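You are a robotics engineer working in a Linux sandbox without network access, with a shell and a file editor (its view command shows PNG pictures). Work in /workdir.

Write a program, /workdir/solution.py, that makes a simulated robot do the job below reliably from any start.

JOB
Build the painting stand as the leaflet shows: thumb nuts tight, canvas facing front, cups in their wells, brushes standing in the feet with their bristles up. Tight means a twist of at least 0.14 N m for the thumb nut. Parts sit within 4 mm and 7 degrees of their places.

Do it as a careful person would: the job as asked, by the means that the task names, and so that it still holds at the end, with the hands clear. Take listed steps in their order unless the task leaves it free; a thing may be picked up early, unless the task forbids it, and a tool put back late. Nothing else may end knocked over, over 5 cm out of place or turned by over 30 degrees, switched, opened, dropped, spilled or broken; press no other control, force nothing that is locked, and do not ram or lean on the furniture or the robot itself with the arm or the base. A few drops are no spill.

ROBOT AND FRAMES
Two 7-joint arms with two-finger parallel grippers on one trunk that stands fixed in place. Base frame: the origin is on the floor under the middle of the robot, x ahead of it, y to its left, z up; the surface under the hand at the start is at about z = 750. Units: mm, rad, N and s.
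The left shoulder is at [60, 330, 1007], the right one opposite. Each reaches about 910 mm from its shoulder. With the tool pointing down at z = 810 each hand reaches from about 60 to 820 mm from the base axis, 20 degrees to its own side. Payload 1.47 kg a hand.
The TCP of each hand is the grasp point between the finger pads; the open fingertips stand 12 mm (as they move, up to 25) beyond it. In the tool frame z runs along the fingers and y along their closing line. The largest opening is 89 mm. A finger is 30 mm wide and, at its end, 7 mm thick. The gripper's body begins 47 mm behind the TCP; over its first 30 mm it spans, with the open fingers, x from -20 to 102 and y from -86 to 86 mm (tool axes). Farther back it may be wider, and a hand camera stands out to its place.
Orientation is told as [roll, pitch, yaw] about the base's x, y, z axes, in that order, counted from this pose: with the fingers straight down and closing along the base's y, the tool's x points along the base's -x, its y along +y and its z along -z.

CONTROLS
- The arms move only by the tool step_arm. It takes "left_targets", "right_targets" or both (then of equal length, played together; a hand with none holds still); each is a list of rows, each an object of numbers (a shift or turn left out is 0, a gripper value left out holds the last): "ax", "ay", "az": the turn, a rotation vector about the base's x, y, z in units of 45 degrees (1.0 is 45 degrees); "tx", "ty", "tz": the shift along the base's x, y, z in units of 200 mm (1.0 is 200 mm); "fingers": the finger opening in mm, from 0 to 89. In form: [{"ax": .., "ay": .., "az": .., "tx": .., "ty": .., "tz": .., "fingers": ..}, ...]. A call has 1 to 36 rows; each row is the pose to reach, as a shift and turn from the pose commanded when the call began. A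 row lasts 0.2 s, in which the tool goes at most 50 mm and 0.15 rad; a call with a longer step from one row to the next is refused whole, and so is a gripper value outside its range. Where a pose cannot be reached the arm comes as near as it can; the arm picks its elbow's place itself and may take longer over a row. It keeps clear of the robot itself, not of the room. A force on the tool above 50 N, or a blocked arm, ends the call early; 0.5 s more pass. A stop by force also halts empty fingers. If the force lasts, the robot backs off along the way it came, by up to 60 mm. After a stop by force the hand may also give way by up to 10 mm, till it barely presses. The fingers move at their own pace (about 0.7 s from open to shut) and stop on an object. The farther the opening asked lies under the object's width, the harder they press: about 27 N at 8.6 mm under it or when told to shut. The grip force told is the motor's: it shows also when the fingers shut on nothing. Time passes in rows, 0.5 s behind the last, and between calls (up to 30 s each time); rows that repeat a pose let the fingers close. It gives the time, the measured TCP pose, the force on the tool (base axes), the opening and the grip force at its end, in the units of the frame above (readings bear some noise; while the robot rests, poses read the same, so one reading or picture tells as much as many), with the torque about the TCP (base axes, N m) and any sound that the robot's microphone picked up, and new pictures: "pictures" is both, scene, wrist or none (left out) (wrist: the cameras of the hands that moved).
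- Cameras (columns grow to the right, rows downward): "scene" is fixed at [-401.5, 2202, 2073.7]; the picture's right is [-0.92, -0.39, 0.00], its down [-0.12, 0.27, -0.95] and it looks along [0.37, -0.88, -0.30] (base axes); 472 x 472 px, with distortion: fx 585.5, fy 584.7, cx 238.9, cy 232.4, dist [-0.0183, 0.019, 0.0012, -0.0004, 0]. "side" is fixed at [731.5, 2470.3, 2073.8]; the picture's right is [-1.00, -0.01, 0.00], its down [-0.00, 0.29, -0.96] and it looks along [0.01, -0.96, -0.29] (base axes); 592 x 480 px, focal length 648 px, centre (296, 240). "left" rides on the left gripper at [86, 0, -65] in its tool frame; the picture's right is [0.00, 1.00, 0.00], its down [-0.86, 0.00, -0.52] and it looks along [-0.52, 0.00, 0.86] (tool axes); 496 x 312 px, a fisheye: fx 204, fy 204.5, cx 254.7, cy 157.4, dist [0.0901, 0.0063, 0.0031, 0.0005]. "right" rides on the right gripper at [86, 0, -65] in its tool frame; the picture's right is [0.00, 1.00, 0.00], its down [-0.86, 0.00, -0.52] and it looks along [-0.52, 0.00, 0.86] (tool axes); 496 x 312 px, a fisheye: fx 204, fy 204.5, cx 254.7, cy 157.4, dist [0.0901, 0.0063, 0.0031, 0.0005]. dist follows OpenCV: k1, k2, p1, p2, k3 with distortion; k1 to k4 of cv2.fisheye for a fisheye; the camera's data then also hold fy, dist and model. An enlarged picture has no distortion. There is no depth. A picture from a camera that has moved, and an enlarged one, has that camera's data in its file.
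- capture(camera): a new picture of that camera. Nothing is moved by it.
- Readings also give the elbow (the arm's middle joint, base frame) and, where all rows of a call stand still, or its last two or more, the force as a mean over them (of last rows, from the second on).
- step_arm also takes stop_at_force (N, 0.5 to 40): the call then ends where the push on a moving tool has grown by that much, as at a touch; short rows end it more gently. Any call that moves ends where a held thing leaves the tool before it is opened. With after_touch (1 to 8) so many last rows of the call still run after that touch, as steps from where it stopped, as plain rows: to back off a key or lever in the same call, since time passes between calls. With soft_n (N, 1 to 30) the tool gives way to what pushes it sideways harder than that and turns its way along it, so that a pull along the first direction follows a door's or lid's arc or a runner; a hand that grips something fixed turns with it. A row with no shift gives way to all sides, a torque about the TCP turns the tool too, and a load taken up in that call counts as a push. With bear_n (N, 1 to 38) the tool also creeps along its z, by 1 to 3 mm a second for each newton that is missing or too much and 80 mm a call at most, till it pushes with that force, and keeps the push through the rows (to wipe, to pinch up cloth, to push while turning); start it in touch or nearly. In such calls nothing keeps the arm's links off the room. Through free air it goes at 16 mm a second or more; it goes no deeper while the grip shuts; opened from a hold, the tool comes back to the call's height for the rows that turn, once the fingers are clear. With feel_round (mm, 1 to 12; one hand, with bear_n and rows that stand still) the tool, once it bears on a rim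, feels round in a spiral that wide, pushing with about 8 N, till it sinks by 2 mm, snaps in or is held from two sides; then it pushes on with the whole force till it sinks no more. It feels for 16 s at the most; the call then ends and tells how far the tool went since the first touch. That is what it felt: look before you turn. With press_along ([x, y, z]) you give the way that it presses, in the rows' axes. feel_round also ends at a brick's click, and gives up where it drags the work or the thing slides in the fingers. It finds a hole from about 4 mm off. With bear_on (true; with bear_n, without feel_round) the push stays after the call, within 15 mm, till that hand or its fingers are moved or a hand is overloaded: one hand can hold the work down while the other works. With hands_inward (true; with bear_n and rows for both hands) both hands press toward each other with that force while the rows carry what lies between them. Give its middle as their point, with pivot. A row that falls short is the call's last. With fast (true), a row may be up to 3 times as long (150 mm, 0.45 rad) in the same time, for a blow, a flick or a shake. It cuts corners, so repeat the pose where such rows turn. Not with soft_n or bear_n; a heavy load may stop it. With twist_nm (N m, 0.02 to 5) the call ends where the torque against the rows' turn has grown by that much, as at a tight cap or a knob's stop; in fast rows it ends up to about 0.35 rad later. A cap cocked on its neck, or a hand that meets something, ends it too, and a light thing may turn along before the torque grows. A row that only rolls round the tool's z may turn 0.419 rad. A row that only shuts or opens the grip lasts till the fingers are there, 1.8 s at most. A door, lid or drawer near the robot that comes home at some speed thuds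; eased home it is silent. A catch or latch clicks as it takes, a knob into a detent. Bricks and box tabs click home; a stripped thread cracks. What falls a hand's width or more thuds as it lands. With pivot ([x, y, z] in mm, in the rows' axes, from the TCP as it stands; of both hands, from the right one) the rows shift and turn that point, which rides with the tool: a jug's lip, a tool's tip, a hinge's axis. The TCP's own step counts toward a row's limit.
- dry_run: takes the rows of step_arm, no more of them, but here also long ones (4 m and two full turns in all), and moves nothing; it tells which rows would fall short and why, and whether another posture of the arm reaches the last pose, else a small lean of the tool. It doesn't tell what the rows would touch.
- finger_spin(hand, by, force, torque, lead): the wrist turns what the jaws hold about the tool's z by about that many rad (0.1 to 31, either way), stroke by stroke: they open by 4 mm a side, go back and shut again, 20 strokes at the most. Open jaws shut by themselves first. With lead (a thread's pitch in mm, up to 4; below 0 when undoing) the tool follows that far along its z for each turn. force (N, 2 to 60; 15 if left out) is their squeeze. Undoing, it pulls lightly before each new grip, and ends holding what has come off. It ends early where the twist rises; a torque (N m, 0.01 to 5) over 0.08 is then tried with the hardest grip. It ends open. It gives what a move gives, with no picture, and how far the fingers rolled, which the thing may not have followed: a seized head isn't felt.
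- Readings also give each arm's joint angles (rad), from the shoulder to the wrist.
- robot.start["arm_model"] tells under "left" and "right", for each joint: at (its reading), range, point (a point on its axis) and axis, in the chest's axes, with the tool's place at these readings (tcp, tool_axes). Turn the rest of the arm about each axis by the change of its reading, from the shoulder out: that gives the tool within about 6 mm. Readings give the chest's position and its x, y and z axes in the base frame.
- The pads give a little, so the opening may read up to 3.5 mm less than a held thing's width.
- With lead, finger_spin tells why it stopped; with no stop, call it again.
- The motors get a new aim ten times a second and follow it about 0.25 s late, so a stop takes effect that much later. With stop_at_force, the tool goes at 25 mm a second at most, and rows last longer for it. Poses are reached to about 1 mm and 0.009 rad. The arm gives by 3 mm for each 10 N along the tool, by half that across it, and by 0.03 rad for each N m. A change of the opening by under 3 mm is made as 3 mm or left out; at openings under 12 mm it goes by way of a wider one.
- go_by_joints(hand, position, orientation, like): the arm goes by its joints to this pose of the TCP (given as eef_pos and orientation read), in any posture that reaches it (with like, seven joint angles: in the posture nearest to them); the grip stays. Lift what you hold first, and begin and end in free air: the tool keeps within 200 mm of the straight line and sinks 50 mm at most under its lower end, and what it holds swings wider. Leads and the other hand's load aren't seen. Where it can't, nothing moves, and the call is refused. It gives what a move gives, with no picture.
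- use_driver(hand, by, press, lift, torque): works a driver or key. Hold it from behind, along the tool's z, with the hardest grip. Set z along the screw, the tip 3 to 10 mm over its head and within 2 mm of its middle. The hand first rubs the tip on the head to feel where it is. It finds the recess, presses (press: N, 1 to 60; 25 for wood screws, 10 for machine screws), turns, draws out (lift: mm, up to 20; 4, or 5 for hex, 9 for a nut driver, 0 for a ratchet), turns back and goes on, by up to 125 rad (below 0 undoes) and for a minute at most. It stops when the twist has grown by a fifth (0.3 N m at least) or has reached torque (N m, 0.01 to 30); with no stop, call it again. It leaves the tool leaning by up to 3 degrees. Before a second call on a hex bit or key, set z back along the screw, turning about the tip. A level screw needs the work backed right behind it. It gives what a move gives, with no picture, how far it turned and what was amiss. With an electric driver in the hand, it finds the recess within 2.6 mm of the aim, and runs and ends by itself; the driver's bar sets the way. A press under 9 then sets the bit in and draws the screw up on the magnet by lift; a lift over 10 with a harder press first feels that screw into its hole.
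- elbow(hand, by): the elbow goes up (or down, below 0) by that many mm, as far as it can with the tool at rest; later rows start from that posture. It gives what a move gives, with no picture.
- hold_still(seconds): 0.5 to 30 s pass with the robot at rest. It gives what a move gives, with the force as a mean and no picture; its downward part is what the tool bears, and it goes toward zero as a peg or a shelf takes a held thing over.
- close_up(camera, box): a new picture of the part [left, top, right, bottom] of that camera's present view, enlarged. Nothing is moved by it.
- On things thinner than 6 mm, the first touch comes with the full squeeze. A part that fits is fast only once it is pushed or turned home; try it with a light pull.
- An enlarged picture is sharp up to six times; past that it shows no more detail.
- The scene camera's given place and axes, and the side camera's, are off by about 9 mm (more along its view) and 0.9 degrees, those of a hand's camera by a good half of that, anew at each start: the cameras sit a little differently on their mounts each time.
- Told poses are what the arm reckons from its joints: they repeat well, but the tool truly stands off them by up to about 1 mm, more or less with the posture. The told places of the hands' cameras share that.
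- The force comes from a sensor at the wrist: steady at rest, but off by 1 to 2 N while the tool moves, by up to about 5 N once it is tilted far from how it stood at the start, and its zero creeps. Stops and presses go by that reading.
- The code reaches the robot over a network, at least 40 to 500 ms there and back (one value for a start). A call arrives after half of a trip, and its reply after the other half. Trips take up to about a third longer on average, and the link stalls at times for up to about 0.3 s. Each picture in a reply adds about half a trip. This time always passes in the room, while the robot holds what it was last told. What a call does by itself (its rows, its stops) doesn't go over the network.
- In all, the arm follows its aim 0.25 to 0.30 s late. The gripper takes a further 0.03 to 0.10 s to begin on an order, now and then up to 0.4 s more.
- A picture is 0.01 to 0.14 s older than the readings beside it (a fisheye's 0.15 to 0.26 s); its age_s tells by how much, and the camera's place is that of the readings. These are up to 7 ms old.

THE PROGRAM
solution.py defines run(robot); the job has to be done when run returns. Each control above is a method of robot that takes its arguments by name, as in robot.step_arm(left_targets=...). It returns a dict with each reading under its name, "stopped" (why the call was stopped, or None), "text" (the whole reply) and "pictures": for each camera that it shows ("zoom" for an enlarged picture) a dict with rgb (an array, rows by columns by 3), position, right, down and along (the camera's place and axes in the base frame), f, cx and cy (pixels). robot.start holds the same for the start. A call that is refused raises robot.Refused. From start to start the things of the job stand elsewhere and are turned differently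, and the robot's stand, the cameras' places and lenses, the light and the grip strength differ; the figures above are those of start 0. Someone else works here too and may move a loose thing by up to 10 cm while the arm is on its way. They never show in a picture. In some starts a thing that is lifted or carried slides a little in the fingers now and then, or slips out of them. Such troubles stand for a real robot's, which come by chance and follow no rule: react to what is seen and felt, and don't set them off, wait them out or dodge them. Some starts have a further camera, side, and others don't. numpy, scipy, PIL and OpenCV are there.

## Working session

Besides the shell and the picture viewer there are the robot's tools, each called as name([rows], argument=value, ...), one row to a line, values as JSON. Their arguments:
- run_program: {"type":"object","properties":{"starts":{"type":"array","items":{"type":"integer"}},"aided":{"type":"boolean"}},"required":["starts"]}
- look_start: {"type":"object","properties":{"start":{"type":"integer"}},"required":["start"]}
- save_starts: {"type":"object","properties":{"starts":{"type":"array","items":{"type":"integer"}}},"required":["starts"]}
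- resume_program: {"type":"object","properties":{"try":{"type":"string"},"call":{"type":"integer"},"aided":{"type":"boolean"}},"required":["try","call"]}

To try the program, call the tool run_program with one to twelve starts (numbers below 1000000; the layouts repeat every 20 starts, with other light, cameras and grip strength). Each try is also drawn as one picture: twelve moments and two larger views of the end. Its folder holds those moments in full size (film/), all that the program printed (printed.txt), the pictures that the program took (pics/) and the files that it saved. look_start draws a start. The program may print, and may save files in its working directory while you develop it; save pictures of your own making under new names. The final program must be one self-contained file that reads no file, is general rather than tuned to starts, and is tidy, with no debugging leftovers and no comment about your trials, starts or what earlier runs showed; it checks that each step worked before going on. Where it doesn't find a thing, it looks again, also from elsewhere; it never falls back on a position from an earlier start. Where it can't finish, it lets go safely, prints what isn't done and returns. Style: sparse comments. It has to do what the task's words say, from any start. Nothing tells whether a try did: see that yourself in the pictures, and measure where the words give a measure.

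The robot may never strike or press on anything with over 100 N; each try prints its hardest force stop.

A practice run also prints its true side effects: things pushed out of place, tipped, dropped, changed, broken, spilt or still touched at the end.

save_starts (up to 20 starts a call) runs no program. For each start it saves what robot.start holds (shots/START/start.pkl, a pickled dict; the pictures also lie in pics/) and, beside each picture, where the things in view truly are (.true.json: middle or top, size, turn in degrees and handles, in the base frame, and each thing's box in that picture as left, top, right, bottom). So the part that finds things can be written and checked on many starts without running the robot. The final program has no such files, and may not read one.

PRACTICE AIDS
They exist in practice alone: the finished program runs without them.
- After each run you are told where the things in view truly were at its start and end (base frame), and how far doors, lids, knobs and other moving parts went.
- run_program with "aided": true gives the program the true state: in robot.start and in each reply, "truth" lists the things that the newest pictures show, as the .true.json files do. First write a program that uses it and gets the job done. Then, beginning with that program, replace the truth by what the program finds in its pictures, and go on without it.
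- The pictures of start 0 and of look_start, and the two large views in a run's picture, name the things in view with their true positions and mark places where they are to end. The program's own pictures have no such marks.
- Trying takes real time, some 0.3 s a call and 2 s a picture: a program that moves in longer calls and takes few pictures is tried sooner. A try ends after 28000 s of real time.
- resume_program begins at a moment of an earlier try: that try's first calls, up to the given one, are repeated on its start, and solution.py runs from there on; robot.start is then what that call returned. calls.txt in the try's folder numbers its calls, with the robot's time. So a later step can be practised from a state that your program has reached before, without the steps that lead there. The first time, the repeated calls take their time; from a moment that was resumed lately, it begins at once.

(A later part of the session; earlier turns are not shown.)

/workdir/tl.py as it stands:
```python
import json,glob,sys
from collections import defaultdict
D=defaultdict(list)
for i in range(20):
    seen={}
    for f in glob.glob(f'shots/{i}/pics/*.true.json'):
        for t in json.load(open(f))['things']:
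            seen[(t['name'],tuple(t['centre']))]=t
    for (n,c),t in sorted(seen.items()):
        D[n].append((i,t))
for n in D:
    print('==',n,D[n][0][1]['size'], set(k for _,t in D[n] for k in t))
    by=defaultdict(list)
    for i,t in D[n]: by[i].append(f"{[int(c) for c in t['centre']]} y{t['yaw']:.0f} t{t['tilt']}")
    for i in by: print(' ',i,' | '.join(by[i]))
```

```bash
cd /workdir && cat src/80_job.py dev.py build.py
```

```text
# ---------------------------------------------------------------- the job

class Seat:
    """A place in the stand. Its part comes down into it by the stroke, and first meets its hosts at the spots."""

    def __init__(self, rig, title, place, hosts, stroke, spots, push=5.0):
        self.rig, self.title, self.kind = rig, title, KIT[title.split()[-1]]
        self.place, self.hosts, self.stroke, self.push = np.array(place, float), hosts, stroke, push
        self.spots, self.part = np.array(spots, float), None

    @property
    def nominal(self):
        return self.rig.beam.T @ pose(self.place)

    @property
    def parts(self):
        return [host.part for host in self.hosts]

    def frame(self, lift=0.0):
        """The part's pose that far over the seat, as the hosts really stand."""
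        entry = raised(self.nominal, self.stroke)
        spots = apply(entry, self.spots)
        moves = [host.part.T @ inv(host.nominal) for host in self.hosts]
        real = np.array([apply(move, spot) for move, spot in zip(itertools.cycle(moves), spots)])
        yaw = turn_of(moves[0])[2]
        if len(moves) > 1:
            yaw = cross(unit(spots[0] - spots[1]), unit(real[0] - real[1]))[2]
        entry = nudged(entry, np.r_[0, 0, 0, 0, 0, 0 if self.kind.round else yaw])
        return pose((real - apply(entry, self.spots)).mean(0) + (lift - self.stroke) * Z) @ entry

    def height(self, part):
        return part.place[2] - self.frame()[2, 3]


def leaflet(rig):
    """The seats in the leaflet's order."""
    sides = {'left': 1, 'right': -1}
    base = Seat(rig, 'beam', (0, 0, 0), [], 0, [])
    base.part = rig.beam

    def pair(name, x, y, z, hosts, stroke, spots, **options):
        return [Seat(rig, f'{side} {name}', (x, s * y, z), [host], stroke, spots, **options)
                for (side, s), host in zip(sides.items(), hosts)]

    def on_posts(name, x, z, stroke, bottom):
        return Seat(rig, name, (x, 0, z), posts, stroke, [(-x, s * POST_Y, bottom) for s in sides.values()], 8)

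    feet = pair('foot', 0, FOOT_Y, 13, [base] * 2, 32, [(-24, 0, -13), (24, 0, -13)])
    posts = pair('post', 0, POST_Y, 117, [base] * 2, 26, [(0, 0, -111)])
    blocks = pair('block', 0, POST_Y, 47, posts, 196, [(0, 0, -15)], push=7)
    ledge = on_posts('ledge', -5.5, 69, 166, -7)
    canvas = Seat(rig, 'canvas', (-17, 0, 119 + GROOVE), [ledge], 7 - GROOVE, [(0, 66, -50), (0, -66, -50)])
    clamp = on_posts('clamp', -12.5, 176 + GROOVE, 59 - GROOVE, -7)
    rail = on_posts('rail', 0, 212, 22, -6)
    mast = Seat(rig, 'mast', (0, 0, 132), [rail], 206, [(0, 0, -120)])
    washers = pair('washer', 0, POST_Y, 220, posts, 10, [(0, 0, -2)], push=3)
    nuts = pair('nut', 0, POST_Y, 229.5, posts, 6, [(0, 0, -7.5)], push=3)
    cups = pair('cup', -6, WELL_Y, 82, [ledge] * 2, 8, [(0, 0, -14)], push=4)
    brushes = pair('brush', BRUSH_X, FOOT_Y, 75, feet, 16, [(0, 0, -65)], push=3)
    return [*feet, *posts, *blocks, ledge, canvas, clamp, rail, mast, *washers, *nuts, *cups, *brushes]


def line_up(plan, seat, lift, watched, reach):
    """Brings the held part to that height over its seat, as exactly as the arm allows."""
    arm, part = plan.arm, plan.part
    for _ in range(3):
        measure(arm, seat.parts, apply(raised(part.T, -2), seat.spots), watched, reach)
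        wanted, reach = seat.frame(lift), 1.5
        miss, askew_by = apply(wanted, seat.spots) - apply(part.T, seat.spots), twist_between(part.T, wanted)[3:]
        dev.log('off', miss.ravel(), askew_by * 1e3)
        if norm(miss[:, :2]).max() < 0.4 and norm(askew_by[:2 if part.kind.round else 3]) < 0.01:
            return
        arm.shift(wanted @ inv(arm.hold))
        check_grip(plan)


def bring_over(plan, seat):
    """Carries the part to just over its seat, with the other hand watching; tells whether that hand does."""
    arm, part = plan.arm, plan.part
    travel(arm, plan.put)
    check_grip(plan)
    measure(arm, seat.parts, apply(seat.frame(seat.stroke + HOVER / 2), seat.spots), False, 5)
    plan.goal, plan.grasp, way = seat.frame(), inv(arm.hold), plan.put_way
    seated = plan.goal @ plan.grasp
    if hand_boxes(arm.width).at(seated).gap(Room(arm).things) < -0.5:
        raise Trouble(f'the {part.kind.name} has slid too far in the fingers')
    arm.move(raised(seated, seat.stroke + HOVER / 2), 15)
    arm.move(raised(seated, seat.stroke + 4), 15)
    path = arm.chain.follow(between(arm.T, seated) + between(seated, pose(way) @ seated), arm.q[None])[0][0]
    watched = watch(arm, seat.parts, apply(seat.frame(seat.stroke), seat.spots), [arm.q, *path])
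    dev.log('watched', watched, arm.other.T[:3, 3], arm.other.T[:3, 2])
    check_grip(plan)
    line_up(plan, seat, seat.stroke + 4, watched, 3)
    return watched


def push_home(plan, seat, watched):
    """Lowers the part into its seat; where it catches, it is circled, or looked at and set right."""
    arm, part = plan.arm, plan.part
    home = seat.stroke - 1 if part.kind.name == 'nut' else 0
    best, fruitless = np.inf, 0
    while fruitless < 6:
        stopped = lower(arm, seat.height(part) - home + dev.over, seat.push + fruitless // 2)
        check_grip(plan)
        left = seat.height(part) - home
        dev.log('descent', stopped, 'left', left, arm.force, arm.torque)
        if left < 2.0:
            return
        best, fruitless = min(best, left), 0 if left < best - 3 else fruitless + 1
        if fruitless % 2 == 0:
            wiggle(arm, 1.0 + 0.25 * fruitless)
            dev.log('wiggled', seat.height(part) - home, arm.force)
        else:
            arm.move(raised(arm.aim, 1.5))
            line_up(plan, seat, seat.height(part), watched, 4)
    raise Trouble(f'the {seat.title} does not go in')


def tighten(plan, seat):
    arm = plan.arm
    park(arm.other)
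    for _ in range(3):
        reply = arm.call('finger_spin', hand=arm.name, by=25.0, torque=TWIST, lead=1.0)
        arm.aim = arm.T.copy()
        dev.log('spun', reply['stopped'], seat.height(plan.part), arm.width, reply['text'][-700:], list(reply))
        if reply['stopped']:
            return
    raise Trouble(f'the {seat.title} does not get tight')


TWIST = 0.22


def sits_in(seat, part, views):
    """Whether the views show the part in its seat. If they show it near by, it is taken to be there."""
    rig = seat.rig
    body = Body(part.kind, seat.frame(), (2, 2, 3, 0.02, 0.02, 0.02))
    bodies = fit_with(seat.parts, body, views, rig.blind(part, *seat.parts), 4)
    if body.score < 0.6:
        rival = Body(part.kind, part.T, (3, 3, 4, 0.05, 0.05, 0.05))
        others = fit_with(seat.parts, rival, views, rig.blind(part, *seat.parts), 7)
        if rival.worth > body.worth:
            body, bodies = rival, others
    dev.draw('after', body.traces, views)
    if body.score > 0.45:
        shift_stand(rig, seat.parts, bodies, body.T[:3, 3])
        part.T = body.T
    off = twist_between(seat.frame(), body.T)
    dev.log('after', seat.title, off * dev.K, body.score, [round(float(b.score), 2) for b in bodies], apply(inv(rig.beam.T), part.place))
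    return body.score > 0.45 and norm(off[:2]) < 3 and -dev.over < off[2] < 3 and norm(off[3:5 if part.kind.round else 6]) < 6 * DEG


def build_in(plan, seat):
    arm, part = plan.arm, plan.part
    watched = bring_over(plan, seat)
    push_home(plan, seat, watched)
    if part.kind.name == 'nut':
        tighten(plan, seat)
        watched = False
    let_go(plan)
    groups = np.r_[part.boxes.corners(), around(part.place, 35)], around(apply(part.T, seat.spots).mean(0), 45)
    if not sits_in(seat, part, both_views(arm, groups, watched)) and not sits_in(seat, part, close_looks(seat.rig, part)):
        part.lift = max(LIFT, seat.stroke - seat.height(part) + HOVER)
        raise Trouble(f'the {seat.title} does not sit in its place')
    seat.part, part.built = part, True


def find_again(rig, part):
    """Forgets where the part was and searches for it, beginning there."""
    rig.parts.remove(part)
    near = np.clip(part.place, rig.middle - (110, 420, 0), rig.middle + (150, 420, 0))
    dev.log('search', part.kind.name, near)
    search(rig, [part.kind], [[near + 110 * Y, near - 110 * Y], *whole_table(rig)])


def loose_parts(rig, kind):
    """The loose parts of a kind, once it is sure how each of them lies."""
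    for _ in range(4):
        parts = [p for p in rig.parts if p.kind is kind and not p.built]
        if not parts and search(rig, [kind], whole_table(rig)):
            break
        for part in parts:
            if not part.sure and not inspect(rig, part):
                find_again(rig, part)
        parts = [p for p in rig.parts if p.kind is kind and not p.built]
        if parts and all(p.sure for p in parts):
            return parts
    raise Trouble(f'no loose {kind.name} is to be found')


def fill(seat):
    """Builds a part into the seat, by way of the board if it has to be taken anew."""
    rig, trouble = seat.rig, None
    for _ in range(8):
        plan = None
        try:
            parts = loose_parts(rig, seat.kind)
            direct = filter(None, [best_plan(rig, part, seat.frame(), seat.stroke) for part in parts])
            plan = min(direct, key=lambda p: p.cost, default=None) or next(
                filter(None, (detour(rig, part, seat.frame(), seat.stroke) for part in parts)), None)
            if plan is None:
                parts[0].sure = False
                raise Trouble(f'the {seat.kind.name} can not be gripped where it lies')
            take(plan)
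            if plan.stroke:
                return build_in(plan, seat)
            set_down(plan)
        except Trouble as error:
            trouble = error
            print(f'{seat.title}: {trouble}')
            dev.log('TROUBLE', seat.title, trouble)
            recover(rig, plan, trouble)
    raise Trouble(f'the {seat.title} could not be built in: {trouble}')


def recover(rig, plan, trouble):
    """Gets the hands empty and clear, and finds a part that has got lost."""
    try:
        if plan and plan.arm.load:
            put_aside(plan)
    except Lost as loss:
        trouble = loss
    if isinstance(trouble, Lost):
        open_up(plan.arm)
        find_again(rig, trouble.part)


def run(robot):
    dev.robot = robot = dev.wrap(robot)
    rig, seats = Rig(robot), []
    try:
        first = find_beam(rig)
        seats = leaflet(rig)
        calibrate(first)
        calibrate(first.other)
        search(rig, STOCK, whole_table(rig))
        rig.furnish()
        for seat in seats:
            dev.log('=====', seat.title)
            fill(seat)
            dev.keep(seat.title.replace(' ', '_'), (rig, seats))
    except Trouble as trouble:
        print(f'Stopped: {trouble}.')
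        dev.log('STOPPED', trouble)
    for arm in rig.arms:
        try:
            park(arm)
        except Trouble as trouble:
            print(f'Not parked: {trouble}.')
    undone = [seat.title for seat in seats if seat.part is None]
    print('The stand is built.' if seats and not undone else f'Not done: {", ".join(undone) or "all of it"}.')
import pickle, time, os
from PIL import Image
np.set_printoptions(precision=2, suppress=True, linewidth=200)
class Dev:
    verbose = 0; over = 12
    K = (1, 1, 1, 1e3, 1e3, 1e3)
    def __init__(s):
        s.calls = 0; s.clock = 0; s.n = 0; s.t0 = time.time(); s.file = 'log.txt'; s.text = ''
    def log(s, *a, level=0):
        if level > s.verbose: return
        t = ' '.join(('%.2f' % x if isinstance(x, float) else str(x)) for x in a)
        t = '[%d %.0fs c%.0f] %s' % (s.calls, s.clock, time.process_time(), t)
        if s.file is None: print(t)
        else: open(s.file, 'a').write(t + '\n')
    def wrap(s, robot):
        class R:
            start, Refused = robot.start, robot.Refused
            def __getattr__(r, name):
                def f(**k):
                    s.calls += 1
                    try: reply = getattr(robot, name)(**k)
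                    except robot.Refused as e:
                        s.log('REFUSED', name, e); raise
                    s.clock = reply.get('clock', s.clock); s.text = reply.get('text', '')
                    opts = {a: b for a, b in k.items() if not a.endswith('targets') and a not in ('like',)}
                    if s.file: open('texts.txt', 'a').write('#%d %s %s\n%s\n' % (s.calls, name, opts, s.text if name not in ('capture', 'close_up') else ''))
                    return reply
                return f
        return R()
    def draw(s, name, traces, views, cols=4):
        ims = []
        for v in views:
            im = np.ascontiguousarray(v.rgb).copy()
            for t in traces:
                if t.view is v:
                    m = t.misses()[0]; ok = ((np.abs(m) < np.maximum(1.3, .25 * t.scale)[:, None]) * t.merit).max(1) > 0.15
                    for (x, y), o in zip(v.project(apply(t.body.T, t.P)), ok):
                        cv2.circle(im, (int(x * 16), int(y * 16)), 16, (0, 255, 0) if o else (255, 0, 255), -1, cv2.LINE_AA, 4)
            ims.append(im[::-1, ::-1])
        if not ims: return
        cols = min(cols, len(ims)); h = max(i.shape[0] for i in ims)
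        M = np.zeros((-(-len(ims) // cols) * h, cols * 496, 3), np.uint8)
        for k, i in enumerate(ims): M[k // cols * h:k // cols * h + i.shape[0], k % cols * 496:k % cols * 496 + i.shape[1]] = i
        Image.fromarray(M).save('d%04d_%s.jpg' % (s.calls, name), quality=88)
    def keep(s, name, thing):
        class P(pickle.Pickler):
            def persistent_id(p, o):
                if isinstance(o, Kind): return ('kind', o.name)
                if type(o).__name__ == 'R': return ('robot', '')
                if isinstance(o, type) and globals().get(o.__name__) is o: return ('class', o.__name__)
        P(open('k%04d_%s.pkl' % (s.calls, name), 'wb')).dump(thing)
    def load(s, path, robot=None):
        class U(pickle.Unpickler):
            def persistent_load(u, p): return KIT[p[1]] if p[0] == 'kind' else globals()[p[1]] if p[0] == 'class' else robot
        return U(open(path, 'rb')).load()
dev = Dev()
"""python3 build.py [final | extra.py]"""
import sys,glob,re
arg=sys.argv[1] if len(sys.argv)>1 else ''
s=''.join(open(f).read() for f in sorted(glob.glob('/workdir/src/*.py')))
if arg=='final':
    s=''.join(l for l in s.splitlines(True) if not re.match(r'\s*dev\.',l))
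else:
    s+='\n\n'+open('/workdir/dev.py').read()+('\n\n'+open(arg).read() if arg else '')
open(sys.argv[2] if len(sys.argv)>2 else '/workdir/solution.py','w').write(s)
```

```bash
cd /workdir && python3 build.py && python3 tl.py | head -60
```

```text
== canvas clamp [168.0, 49.0, 14.0] {'name', 'size', 'box', 'tilt', 'centre', 'yaw', 'foot_top_z'}
  0 [574, -230, 769] y-90 t0
  1 [574, -280, 769] y-90 t0
  2 [624, -230, 769] y-90 t0
  3 [574, -180, 769] y-90 t0
  4 [530, -532, 765] y177 t18
  5 [674, -530, 767] y-15 t13
  6 [474, -230, 769] y-90 t0
  7 [524, -280, 769] y-90 t0
  8 [574, -330, 769] y-90 t0
  9 [674, -130, 769] y-90 t0
  10 [574, -330, 769] y-90 t0
  11 [474, -180, 769] y-90 t0
  12 [574, -280, 769] y-90 t0
  13 [574, -230, 769] y-90 t0
  14 [574, -280, 769] y-90 t0
  15 [574, -180, 769] y-90 t0
  16 [674, -280, 769] y-90 t0
  17 [623, -546, 764] y14 t18
  18 [442, -444, 765] y-169 t11
  19 [524, -330, 769] y-90 t0
== canvas ledge [248.0, 55.0, 14.0] {'name', 'size', 'box', 'tilt', 'centre', 'yaw', 'foot_top_z'}
  0 [492, 315, 769] y-90 t0
  1 [492, 265, 769] y-90 t0
  2 [542, 315, 769] y-90 t0
  3 [492, 365, 769] y-90 t0
  4 [442, 215, 769] y-90 t0
  5 [492, 215, 769] y-90 t0
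  6 [392, 315, 769] y-90 t0
  7 [442, 265, 769] y-90 t0
  8 [492, 215, 769] y-90 t0
  9 [591, 415, 769] y-90 t0
  10 [492, 215, 769] y-90 t0
  11 [392, 365, 769] y-90 t0
  12 [492, 265, 769] y-90 t0
  13 [492, 315, 769] y-90 t0
  14 [492, 265, 769] y-90 t0
  15 [492, 365, 769] y-90 t0
  16 [592, 265, 769] y-90 t0
  17 [492, 215, 769] y-90 t0
  18 [392, 315, 769] y-90 t0
  19 [442, 215, 769] y-90 t0
== cross foot [18.0, 160.0, 26.0] {'name', 'size', 'box', 'tilt', 'centre', 'yaw', 'foot_top_z'}
  0 [469, -230, 775] y0 t0 | [517, -230, 775] y0 t0
  1 [460, -289, 775] y0 t0 | [726, -385, 763] y-162 t0
  2 [519, -230, 775] y0 t0 | [763, -362, 763] y26 t0
  3 [469, -180, 775] y0 t0 | [517, -180, 775] y0 t0
  4 [419, -330, 775] y0 t0 | [467, -330, 775] y0 t0
  5 [360, -193, 763] y9 t0 | [735, -371, 763] y119 t0
  6 [369, -230, 775] y0 t0 | [417, -230, 775] y0 t0
  7 [305, -257, 763] y-171 t0 | [467, -280, 775] y0 t0
  8 [469, -330, 775] y0 t0 | [572, -563, 763] y-99 t0
  9 [569, -130, 775] y0 t0 | [617, -130, 775] y0 t0
  10 [469, -330, 775] y0 t0 | [517, -330, 775] y0 t0
  11 [369, -180, 775] y0 t0 | [417, -180, 775] y0 t0
  12 [469, -280, 775] y0 t0 | [517, -280, 775] y0 t0
  13 [469, -230, 775] y0 t0 | [614, -472, 759] y84 t90
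  14 [336, -214, 759] y148 t90 | [517, -280, 775] y0 t0
  15 [469, -180, 775] y0 t0 | [517, -180, 775] y0 t0
  16 [569, -280, 775] y0 t0 | [617, -280, 775] y0 t0
```

run_program(starts=[0,3,7,10])

```text
start 0: the program ran to its end; ended at 348 s after 214 calls; force stops 0; side effects: mini foot1 on the floor; picture: runs/014_start0/film.png
truly, at the start (base frame, mm): upright post middle [642.0, 309.0, 775.0], turned -99.0 degrees; canvas ledge middle [492.0, 315.0, 769.0], turned -90.0 degrees; canvas clamp middle [574.0, -230.0, 769.0], turned -90.0 degrees; head rail middle [368.0, 247.0, 763.0], turned 100.0 degrees; oil dipper cup middle [620.0, -365.0, 776.0], turned -90.0 degrees; middle mast middle [561.0, 310.0, 773.0], turned 0.0 degrees; cross foot middle [517.0, -230.0, 775.0], turned 0.0 degrees; height block middle [486.0, -401.0, 777.0], turned 12.0 degrees; short detail brush middle [638.0, 20.0, 772.0], turned 180.0 degrees; thick washer middle [420.0, -155.0, 771.0], turned -90.0 degrees; cross foot middle [469.0, -230.0, 775.0], turned 0.0 degrees; upright post middle [602.0, 309.0, 775.0], turned -99.0 degrees; height block middle [356.0, -364.0, 766.0], turned -101.0 degrees; thick washer middle [420.0, -210.0, 771.0], turned -90.0 degrees; small landscape canvas middle [638.0, -230.0, 812.0], turned -90.0 degrees; oil dipper cup middle [550.0, -365.0, 776.0], turned -90.0 degrees
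truly, at the end (base frame, mm): upright post middle [642.0, 309.0, 775.0], turned -102.0 degrees; canvas ledge middle [492.0, 315.0, 769.0], turned -90.0 degrees; canvas clamp middle [574.0, -230.0, 769.0], turned -90.0 degrees; head rail middle [368.0, 247.0, 762.0], turned 100.0 degrees; oil dipper cup middle [620.0, -365.0, 776.0], turned -90.0 degrees; middle mast middle [561.0, 310.0, 773.0], turned 0.0 degrees; cross foot middle [525.0, 120.0, 775.0], turned -90.0 degrees; height block middle [486.0, -401.0, 777.0], turned 12.0 degrees; short detail brush middle [638.0, 20.0, 772.0], turned 180.0 degrees; thick washer middle [420.0, -155.0, 771.0], turned -90.0 degrees; cross foot middle [-967.0, -270.0, 141.0], turned -111.0 degrees; upright post middle [602.0, 309.0, 775.0], turned -102.0 degrees; height block middle [356.0, -364.0, 766.0], turned -101.0 degrees; thick washer middle [420.0, -210.0, 771.0], turned -90.0 degrees; small landscape canvas middle [638.0, -230.0, 812.0], turned -90.0 degrees; oil dipper cup middle [550.0, -365.0, 776.0], turned -90.0 degrees
right foot: the right foot does not go in
Stopped: there is no place to put the foot down.
Not done: right foot, left post, right post, left block, right block, ledge, canvas, clamp, rail, mast, left washer, right washer, left nut, right nut, left cup, right cup, left brush, right brush.

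start 3: the program ran to its end; ended at 1098 s after 928 calls; force stops 0; side effects: none; picture: runs/014_start3/film.png
truly, at the start (base frame, mm): upright post middle [642.0, 359.0, 775.0], turned -101.0 degrees; canvas ledge middle [492.0, 365.0, 769.0], turned -90.0 degrees; canvas clamp middle [574.0, -180.0, 769.0], turned -90.0 degrees; head rail middle [355.0, 387.0, 756.0], turned 101.0 degrees; oil dipper cup middle [620.0, -315.0, 776.0], turned -90.0 degrees; middle mast middle [561.0, 360.0, 773.0], turned 0.0 degrees; cross foot middle [517.0, -180.0, 775.0], turned 0.0 degrees; height block middle [417.0, -349.0, 777.0], turned -21.0 degrees; short detail brush middle [638.0, 70.0, 772.0], turned 180.0 degrees; thick washer middle [420.0, -105.0, 771.0], turned -90.0 degrees; cross foot middle [469.0, -180.0, 775.0], turned 0.0 degrees; upright post middle [602.0, 359.0, 775.0], turned -101.0 degrees; height block middle [355.0, -345.0, 765.0], turned -126.0 degrees; thick washer middle [420.0, -160.0, 771.0], turned -90.0 degrees; small landscape canvas middle [638.0, -180.0, 812.0], turned -90.0 degrees; oil dipper cup middle [550.0, -315.0, 776.0], turned -90.0 degrees
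truly, at the end (base frame, mm): upright post middle [524.0, 5.0, 879.0], turned 0.0 degrees; canvas ledge middle [519.0, 71.0, 831.0], turned -90.0 degrees; canvas clamp middle [574.0, -180.0, 769.0], turned -90.0 degrees; head rail middle [355.0, 387.0, 756.0], turned 101.0 degrees; oil dipper cup middle [620.0, -315.0, 776.0], turned -90.0 degrees; middle mast middle [561.0, 360.0, 773.0], turned 0.0 degrees; cross foot middle [525.0, -30.0, 775.0], turned -90.0 degrees; height block middle [524.0, 4.0, 809.0], turned -90.0 degrees; short detail brush middle [638.0, 70.0, 772.0], turned 180.0 degrees; thick washer middle [420.0, -105.0, 771.0], turned -90.0 degrees; cross foot middle [525.0, 170.0, 775.0], turned -90.0 degrees; upright post middle [525.0, 137.0, 879.0], turned 90.0 degrees; height block middle [525.0, 137.0, 809.0], turned -90.0 degrees; thick washer middle [420.0, -160.0, 771.0], turned -90.0 degrees; small landscape canvas middle [508.0, 79.0, 884.0], turned 90.0 degrees; oil dipper cup middle [550.0, -315.0, 776.0], turned -90.0 degrees
left block: the block is not where it was
left block: go_by_joints was refused: it found no way there; nothing moved
ledge: the ledge lies askew
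canvas: the canvas lies askew
canvas: the canvas lies askew
canvas: the canvas does not sit in its place
canvas: the canvas does not sit in its place
canvas: the canvas does not sit in its place
canvas: the canvas does not sit in its place
canvas: the canvas is not where it was
canvas: no loose canvas is to be found
Stopped: the canvas could not be built in: no loose canvas is to be found.
Not done: canvas, clamp, rail, mast, left washer, right washer, left nut, right nut, left cup, right cup, left brush, right brush.

start 7: the program ran to its end; ended at 585 s after 433 calls; force stops 0; side effects: none; picture: runs/014_start7/film.png
truly, at the start (base frame, mm): upright post middle [592.0, 259.0, 775.0], turned -93.0 degrees; canvas ledge middle [442.0, 265.0, 769.0], turned -90.0 degrees; canvas clamp middle [524.0, -280.0, 769.0], turned -90.0 degrees; head rail middle [315.0, 195.0, 763.0], turned -108.0 degrees; oil dipper cup middle [570.0, -415.0, 776.0], turned -90.0 degrees; middle mast middle [511.0, 260.0, 773.0], turned 0.0 degrees; cross foot middle [467.0, -280.0, 775.0], turned 0.0 degrees; height block middle [432.0, -439.0, 777.0], turned 36.0 degrees; short detail brush middle [588.0, -30.0, 772.0], turned 180.0 degrees; thick washer middle [370.0, -205.0, 771.0], turned -90.0 degrees; cross foot middle [305.0, -257.0, 763.0], turned -171.0 degrees; upright post middle [552.0, 259.0, 775.0], turned -93.0 degrees; height block middle [307.0, -430.0, 765.0], turned -60.0 degrees; thick washer middle [370.0, -260.0, 771.0], turned -90.0 degrees; small landscape canvas middle [588.0, -280.0, 812.0], turned -90.0 degrees; oil dipper cup middle [500.0, -415.0, 776.0], turned -90.0 degrees
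truly, at the end (base frame, mm): upright post middle [298.0, 450.0, 756.0], turned -165.0 degrees; canvas ledge middle [442.0, 265.0, 769.0], turned -90.0 degrees; canvas clamp middle [524.0, -280.0, 769.0], turned -90.0 degrees; head rail middle [315.0, 195.0, 763.0], turned -108.0 degrees; oil dipper cup middle [570.0, -415.0, 776.0], turned -90.0 degrees; middle mast middle [511.0, 260.0, 773.0], turned 0.0 degrees; cross foot middle [475.0, 70.0, 775.0], turned -90.0 degrees; height block middle [432.0, -439.0, 777.0], turned 36.0 degrees; short detail brush middle [588.0, -30.0, 772.0], turned 180.0 degrees; thick washer middle [370.0, -205.0, 771.0], turned -90.0 degrees; cross foot middle [475.0, -130.0, 775.0], turned -90.0 degrees; upright post middle [475.0, 35.0, 879.0], turned -90.0 degrees; height block middle [307.0, -430.0, 765.0], turned -60.0 degrees; thick washer middle [370.0, -260.0, 771.0], turned -90.0 degrees; small landscape canvas middle [588.0, -280.0, 812.0], turned -90.0 degrees; oil dipper cup middle [500.0, -415.0, 776.0], turned -90.0 degrees
right foot: the foot can not be gripped where it lies
right foot: the foot can not be gripped where it lies
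right foot: the foot can not be gripped where it lies
right post: the right post does not go in
Stopped: there is no place to put the post down.
Not done: right post, left block, right block, ledge, canvas, clamp, rail, mast, left washer, right washer, left nut, right nut, left cup, right cup, left brush, right brush.

start 10: the program ran to its end; ended at 425 s after 325 calls; force stops 0; side effects: none; picture: runs/014_start10/film.png
truly, at the start (base frame, mm): upright post middle [642.0, 209.0, 775.0], turned -95.0 degrees; canvas ledge middle [492.0, 215.0, 769.0], turned -90.0 degrees; canvas clamp middle [574.0, -330.0, 769.0], turned -90.0 degrees; head rail middle [351.0, 203.0, 756.0], turned -75.0 degrees; oil dipper cup middle [620.0, -465.0, 776.0], turned -90.0 degrees; middle mast middle [561.0, 210.0, 773.0], turned 0.0 degrees; cross foot middle [517.0, -330.0, 775.0], turned 0.0 degrees; height block middle [474.0, -462.0, 777.0], turned -17.0 degrees; short detail brush middle [638.0, -80.0, 772.0], turned 180.0 degrees; thick washer middle [420.0, -255.0, 771.0], turned -90.0 degrees; cross foot middle [469.0, -330.0, 775.0], turned 0.0 degrees; upright post middle [602.0, 209.0, 775.0], turned -95.0 degrees; height block middle [361.0, -420.0, 765.0], turned 75.0 degrees; thick washer middle [420.0, -310.0, 771.0], turned -90.0 degrees; small landscape canvas middle [638.0, -330.0, 812.0], turned -90.0 degrees; oil dipper cup middle [550.0, -465.0, 776.0], turned -90.0 degrees
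truly, at the end (base frame, mm): upright post middle [525.0, -14.0, 879.0], turned -90.0 degrees; canvas ledge middle [492.0, 215.0, 769.0], turned -90.0 degrees; canvas clamp middle [574.0, -330.0, 769.0], turned -90.0 degrees; head rail middle [351.0, 203.0, 756.0], turned -75.0 degrees; oil dipper cup middle [620.0, -465.0, 776.0], turned -90.0 degrees; middle mast middle [561.0, 210.0, 773.0], turned 0.0 degrees; cross foot middle [525.0, 20.0, 775.0], turned -90.0 degrees; height block middle [525.0, -14.0, 809.0], turned 90.0 degrees; short detail brush middle [638.0, -80.0, 772.0], turned 180.0 degrees; thick washer middle [420.0, -255.0, 771.0], turned -90.0 degrees; cross foot middle [525.0, -180.0, 775.0], turned -90.0 degrees; upright post middle [525.0, -146.0, 879.0], turned 0.0 degrees; height block middle [361.0, -420.0, 765.0], turned 75.0 degrees; thick washer middle [420.0, -310.0, 771.0], turned -90.0 degrees; small landscape canvas middle [638.0, -330.0, 812.0], turned -90.0 degrees; oil dipper cup middle [550.0, -465.0, 776.0], turned -90.0 degrees
right post: the post lies askew
right block: the right arm finds no free way
right block: the right arm finds no free way
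right block: the right arm finds no free way
right block: the right arm finds no free way
right block: the right arm finds no free way
right block: the right arm finds no free way
right block: the right arm finds no free way
right block: the right arm finds no free way
Stopped: the right block could not be built in: the right arm finds no free way.
Not done: right block, ledge, canvas, clamp, rail, mast, left washer, right washer, left nut, right nut, left cup, right cup, left brush, right brush.
```

```bash
cd /workdir && cut -c1-230 runs/014_start0/log.txt
```

```text
[2 0s c3] beam [(138, [524.0, 11.0, 761.0], 'left'), (120, [529.0, 19.0, 761.0], 'right')]
[6 9s c3] calibrate left [-2.33 -0.4  -0.69 -0.35  9.21  5.76] [525.    15.06 761.07] 0.96
[10 14s c4] calibrate left [-1.03  1.9  -0.21  5.95 15.24 -5.33] [525.85  16.79 761.49] 0.96
[14 23s c4] calibrate left [ 1.47 -0.73 -1.13 -1.88 16.26 -4.79] [524.74  19.6  761.49] 0.92
[17 26s c4] calibrate left [ 2.04 -0.4  -1.55 -2.05 14.76 -3.54] [524.87  19.85 762.01] 0.92
[21 33s c4] calibrate left [ 1.71 -0.52 -2.1  -4.98 16.7  -2.7 ] [525.01  19.96 762.94] 0.84
[21 33s c4] calibrated left [ 1.8  -0.05 -1.34 -2.3  16.69 -7.  ] [525.03  19.65 762.21] [ 0.   -0.    5.06] 0.93 [-0.04 -0.06]
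[26 42s c4] calibrate right [ 0.75  0.62 -3.13  5.65 -0.1  -1.48] [526.39  18.31 762.13] 0.97
[30 48s c5] calibrate right [ 0.24  2.3  -2.05 12.77 -2.21  3.62] [526.82  17.72 761.71] 0.95
[34 57s c5] calibrate right [ 1.22 -1.01 -3.34  3.68 -1.58  4.13] [525.24  18.89 761.6 ] 0.90
[38 62s c5] calibrate right [ 1.31 -1.41 -3.15  3.01 -1.51  3.62] [525.12  18.97 761.37] 0.89
[42 68s c5] calibrate right [ 0.91 -1.41 -3.09  3.06  0.57  3.54] [525.09  19.11 761.3 ] 0.90
[42 68s c5] calibrated right [ 1.51 -1.13 -3.45  3.94 -0.99  3.39] [524.73  19.1  761.61] [ 0.   -0.   -2.82] 0.92 [-0.01 -0.03]
[77 122s c35] found ledge [491.97 313.57 768.09] [-0.  0.  1.] 0.98 0.22 True True
[77 122s c35] found clamp [ 573.87 -230.64  768.  ] [ 0. -0.  1.] 0.95 0.43 True True
[77 122s c35] found canvas [ 636.62 -230.85  811.03] [0. 0. 1.] 0.91 0.60 True True
[77 122s c35] found mast [561.56 308.84 772.07] [ 1. -0.  0.] 0.99 inf True True
[77 122s c35] found post [602.51 307.59 774.08] [ 1.  0. -0.] 0.88 0.05 True True
[77 122s c35] found post [642.36 307.56 774.07] [ 1. -0. -0.] 0.88 0.05 True True
[77 122s c35] found foot [ 516.65 -230.37  774.12] [-0.  0.  1.] 0.99 0.10 True True
[77 122s c35] found foot [ 468.04 -230.29  774.09] [-0.  0.  1.] 0.95 0.13 True True
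[77 122s c35] found rail [367.96 246.13 761.66] [ 0.24 -0.04  0.97] 0.92 inf False True
[77 122s c35] found block [ 484.44 -401.41  776.07] [-0. -0.  1.] 0.96 0.05 True True
[77 122s c35] found block [ 354.89 -364.69  765.05] [ 0.  1. -0.] 0.91 0.16 True True
[77 122s c35] found brush [413.21  18.95 771.68] [ 1.  0. -0.] 0.98 0.20 True True
[77 122s c35] found brush [637.27  18.54 771.68] [ 1. -0.  0.] 0.99 0.24 True True
[77 122s c35] found nut [ 415.71 -280.27  768.58] [-0.  0.  1.] 0.85 0.13 True True
[77 122s c35] found washer [ 419.02 -210.47  770.09] [ 0. -0.  1.] 0.85 inf True True
[77 122s c35] found washer [ 419.16 -155.57  770.09] [ 0. -0.  1.] 0.85 inf True True
[77 122s c35] found nut [424.94 467.67 761.27] [-0.05 -0.42  0.9 ] 0.90 0.26 False True
[77 122s c35] found cup [ 548.63 -365.37  775.08] [-0. -0.  1.] 0.80 0.20 True False
[77 122s c35] found cup [ 618.64 -365.03  775.08] [-0.  0.  1.] 0.77 0.13 True False
[77 122s c35] ===== left foot
[77 122s c36] plan foot right cost 3.36 base 1.71 touch [-52.   0.   2.] w 18.00 pick z [-0. -0. -1.] put z [ 0.  0. -1.] x [ 1. -0.  0.]
[77 122s c37] plan foot left cost 3.38 base 1.70 touch [52.  0.  2.] w 18.00 pick z [-0. -0. -1.] put z [ 0.  0. -1.] x [ 1. -0.  0.]
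[81 164s c37] take foot [-0.18 -0.24  0.55 -0.35  0.04  1.19] 0.98
[84 171s c37] down None [-0.05 -0.1  -0.03  2.36  3.94 -0.81] [-0.3  0.3  0.1]
[85 172s c37] gripped 18.10 [-0.2  0.2  0.5] [-0.01 -0.03  0.01]
[86 174s c37] lifted None 18.10 [-0.3  0.3  0.1] [-0.07 -0.05  0.  ]
[91 179s c37] measure foot [-1.  -0.8 -0.5  1.6 -1.1 -3.1] 0.75 beam [-0.2 -0.3 -0.5 -0.  -0.  -0.9] 0.96 
[95 188s c38] watched True [525.1 241.1 867.7] [-0.   -0.69 -0.72]
[101 188s c38] measure foot [ 0.2  0.7 -0.1  1.1  2.6  0.7] 0.92 beam [ 0.2  0.3  0.2 -0.   0.   1.2] 0.91 [ 0.7  0.2 -1.7 -3.8 -5.  -4.6]
[101 188s c38] off [-0.43  0.07  0.35 -0.43  0.04  0.44] [-3.69 -1.89 -0.52]
[108 194s c38] measure foot [ 0.5 -1.1 -0.9  0.1  0.1 -0.7] 0.91 beam [ 0.2 -0.3 -0.  -0.  -0.  -0.6] 0.91 [ 0.9 -0.1 -1.8 -3.8 -4.3 -5. ]
[108 194s c38] off [-0.28 -0.14  0.29 -0.28 -0.2   0.29] [ 3.2   0.   -1.17]
[110 203s c38] descent True left -1.45 [-0.6 -0.1  0.9] [-0.02 -0.13 -0.02]
[117 208s c38] after left foot [  0.36  -0.11  -0.05 -21.94  -0.3    1.59] 0.88 [0.9] [ 0.36 99.89 12.95]
[117 208s c38] ===== right foot
[117 208s c39] plan foot right cost 3.36 base 1.70 touch [52.  0.  2.] w 18.00 pick z [-0. -0. -1.] put z [ 0.  0. -1.] x [ 1. -0.  0.]
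[122 220s c39] take foot [ 0.63 -0.53  0.28 -0.25 -0.18  0.89] 0.99
[125 226s c39] down None [-0.15 -0.48  0.01  5.25 -1.84 -1.83] [0.  0.1 0.2]
[126 227s c39] gripped 18.10 [0.  0.5 0.4] [ 0.04 -0.03  0.  ]
[127 229s c39] lifted None 18.10 [-0.4  0.6  0. ] [-0.06 -0.06  0.  ]
[132 234s c39] measure foot [-0.4 -0.4  0.5 -0.2 -5.5  0.4] 0.93 beam [ 0.  -0.  -0.3 -0.  -0.  -0.2] 0.84 
[136 243s c40] watched True [524.4  40.8 868. ] [-0.   -0.69 -0.72]
[142 243s c40] measure foot [ 0.5  0.1 -0.3 -6.1  5.7 -2. ] 0.93 beam [ 0.4  0.2  0.3  0.  -0.   0.5] 0.99 [ 0.9  0.1 -0.9 -1.2 -3.5 -3.8]
[142 243s c40] off [-0.24  0.15  0.75 -0.24  0.32  1.01] [ 6.41 -5.45  3.47]
[144 251s c40] descent True left 6.47 [-0.3  0.   0.5] [-0.05 -0.06  0.  ]
[145 256s c40] wiggled 6.42 [ 0.5 -0.1  2.4]
[147 259s c40] descent True left 6.52 [-0.3  0.   1.4] [-0.05 -0.08  0.  ]
[154 260s c42] slid? 0.26 0.91
[154 260s c42] measure foot [  3.6   0.3  17.2   5.7 306.8  -4. ] 0.91 beam [-0.2 -0.4 -0.4 -0.  -0.   1.5] 0.98 [ 0.6 -0.2 -1.2 -0.8 -2.3 -2.8]
[154 260s c42] off [ -0.69  -1.01 -25.61   1.67  -0.62 -10.77] [  -1.58 -314.29    8.36]
[161 268s c42] measure foot [ -0.4  -0.2  -0.2 -25.8   1.4   0.3] 0.79 beam [-0.1 -0.  -0.1  0.  -0.   0.9] 0.98 [ 0.4 -0.2 -1.3 -1.2 -2.7 -3.7]
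[161 268s c42] off [-0.28  0.64  0.06 -0.28  0.72  0.05] [24.63  0.33  1.69]
[168 274s c42] measure foot [-0.1  0.3 -0.1 -1.6 -1.3  1.1] 0.80 beam [-0.2  0.2 -0.1  0.   0.   0.8] 0.98 [ 0.1  0.2 -1.4 -0.8 -3.7 -3.5]
[168 274s c42] off [-0.38  0.04  0.65 -0.38  0.14  0.47] [2.36 3.68 2.  ]
[171 283s c42] descent True left 2.26 [-0.3  0.1  0.5] [-0.04 -0.02 -0.01]
[172 287s c42] wiggled 2.17 [0.8 0.4 2.7]
[174 290s c42] descent True left 2.35 [-0.5  0.1  1.7] [-0.06 -0.04 -0.02]
[181 291s c42] measure foot [-0.  -0.6  0.4  7.3  0.6  2.6] 0.91 beam [ 0.1 -0.4  0.3  0.  -0.  -0.4] 0.89 [ 0.2 -0.1 -1.1 -1.4 -2.4 -2.5]
[181 291s c42] off [ 0.09  0.01 -0.04  0.09  0.01 -0.18] [-4.89  3.07  0.05]
[183 299s c42] descent True left 2.47 [-0.5 -0.2  0.5] [ 0.01 -0.05  0.  ]
[184 303s c42] wiggled 2.42 [0.9 0.4 2.4]
[186 306s c42] descent True left 2.37 [-0.8  0.   2.2] [-0.07  0.01 -0.03]
[193 307s c43] measure foot [ 0.4 -0.   0.4  0.7 -1.2  0. ] 0.92 beam [ 0.3 -0.1  0.1  0.  -0.  -0.4] 0.89 [ 0.5 -0.2 -1.  -1.2 -2.6 -3. ]
[193 307s c43] off [ 0.05  0.07 -0.13  0.05  0.01 -0.34] [-5.64  4.29 -1.36]
[195 315s c43] descent True left 2.70 [-0.3  0.1  0.3] [-0.04 -0.04 -0.03]
[196 319s c43] wiggled 2.51 [0.6 0.3 2.6]
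[198 322s c43] descent True left 2.70 [-1.1 -0.4  2.5] [-0.07 -0.02 -0.02]
[205 324s c43] measure foot [-0.1  0.2 -0.2  1.1  0.4 -0.3] 0.92 beam [-0.1  0.2 -0.   0.  -0.  -0.7] 0.89 [ 0.6 -0.2 -1.  -1.1 -2.5 -3.3]
[205 324s c43] off [-0.07  0.04  0.27 -0.07 -0.04  0.08] [-6.74  3.9  -1.78]
[207 331s c43] descent True left 2.53 [-0.1  0.2  0. ] [-0.01 -0.06 -0.01]
[208 335s c43] wiggled 2.33 [1.  0.1 2.5]
[208 335s c43] TROUBLE right foot the right foot does not go in
[211 342s c43] STOPPED there is no place to put the foot down
```

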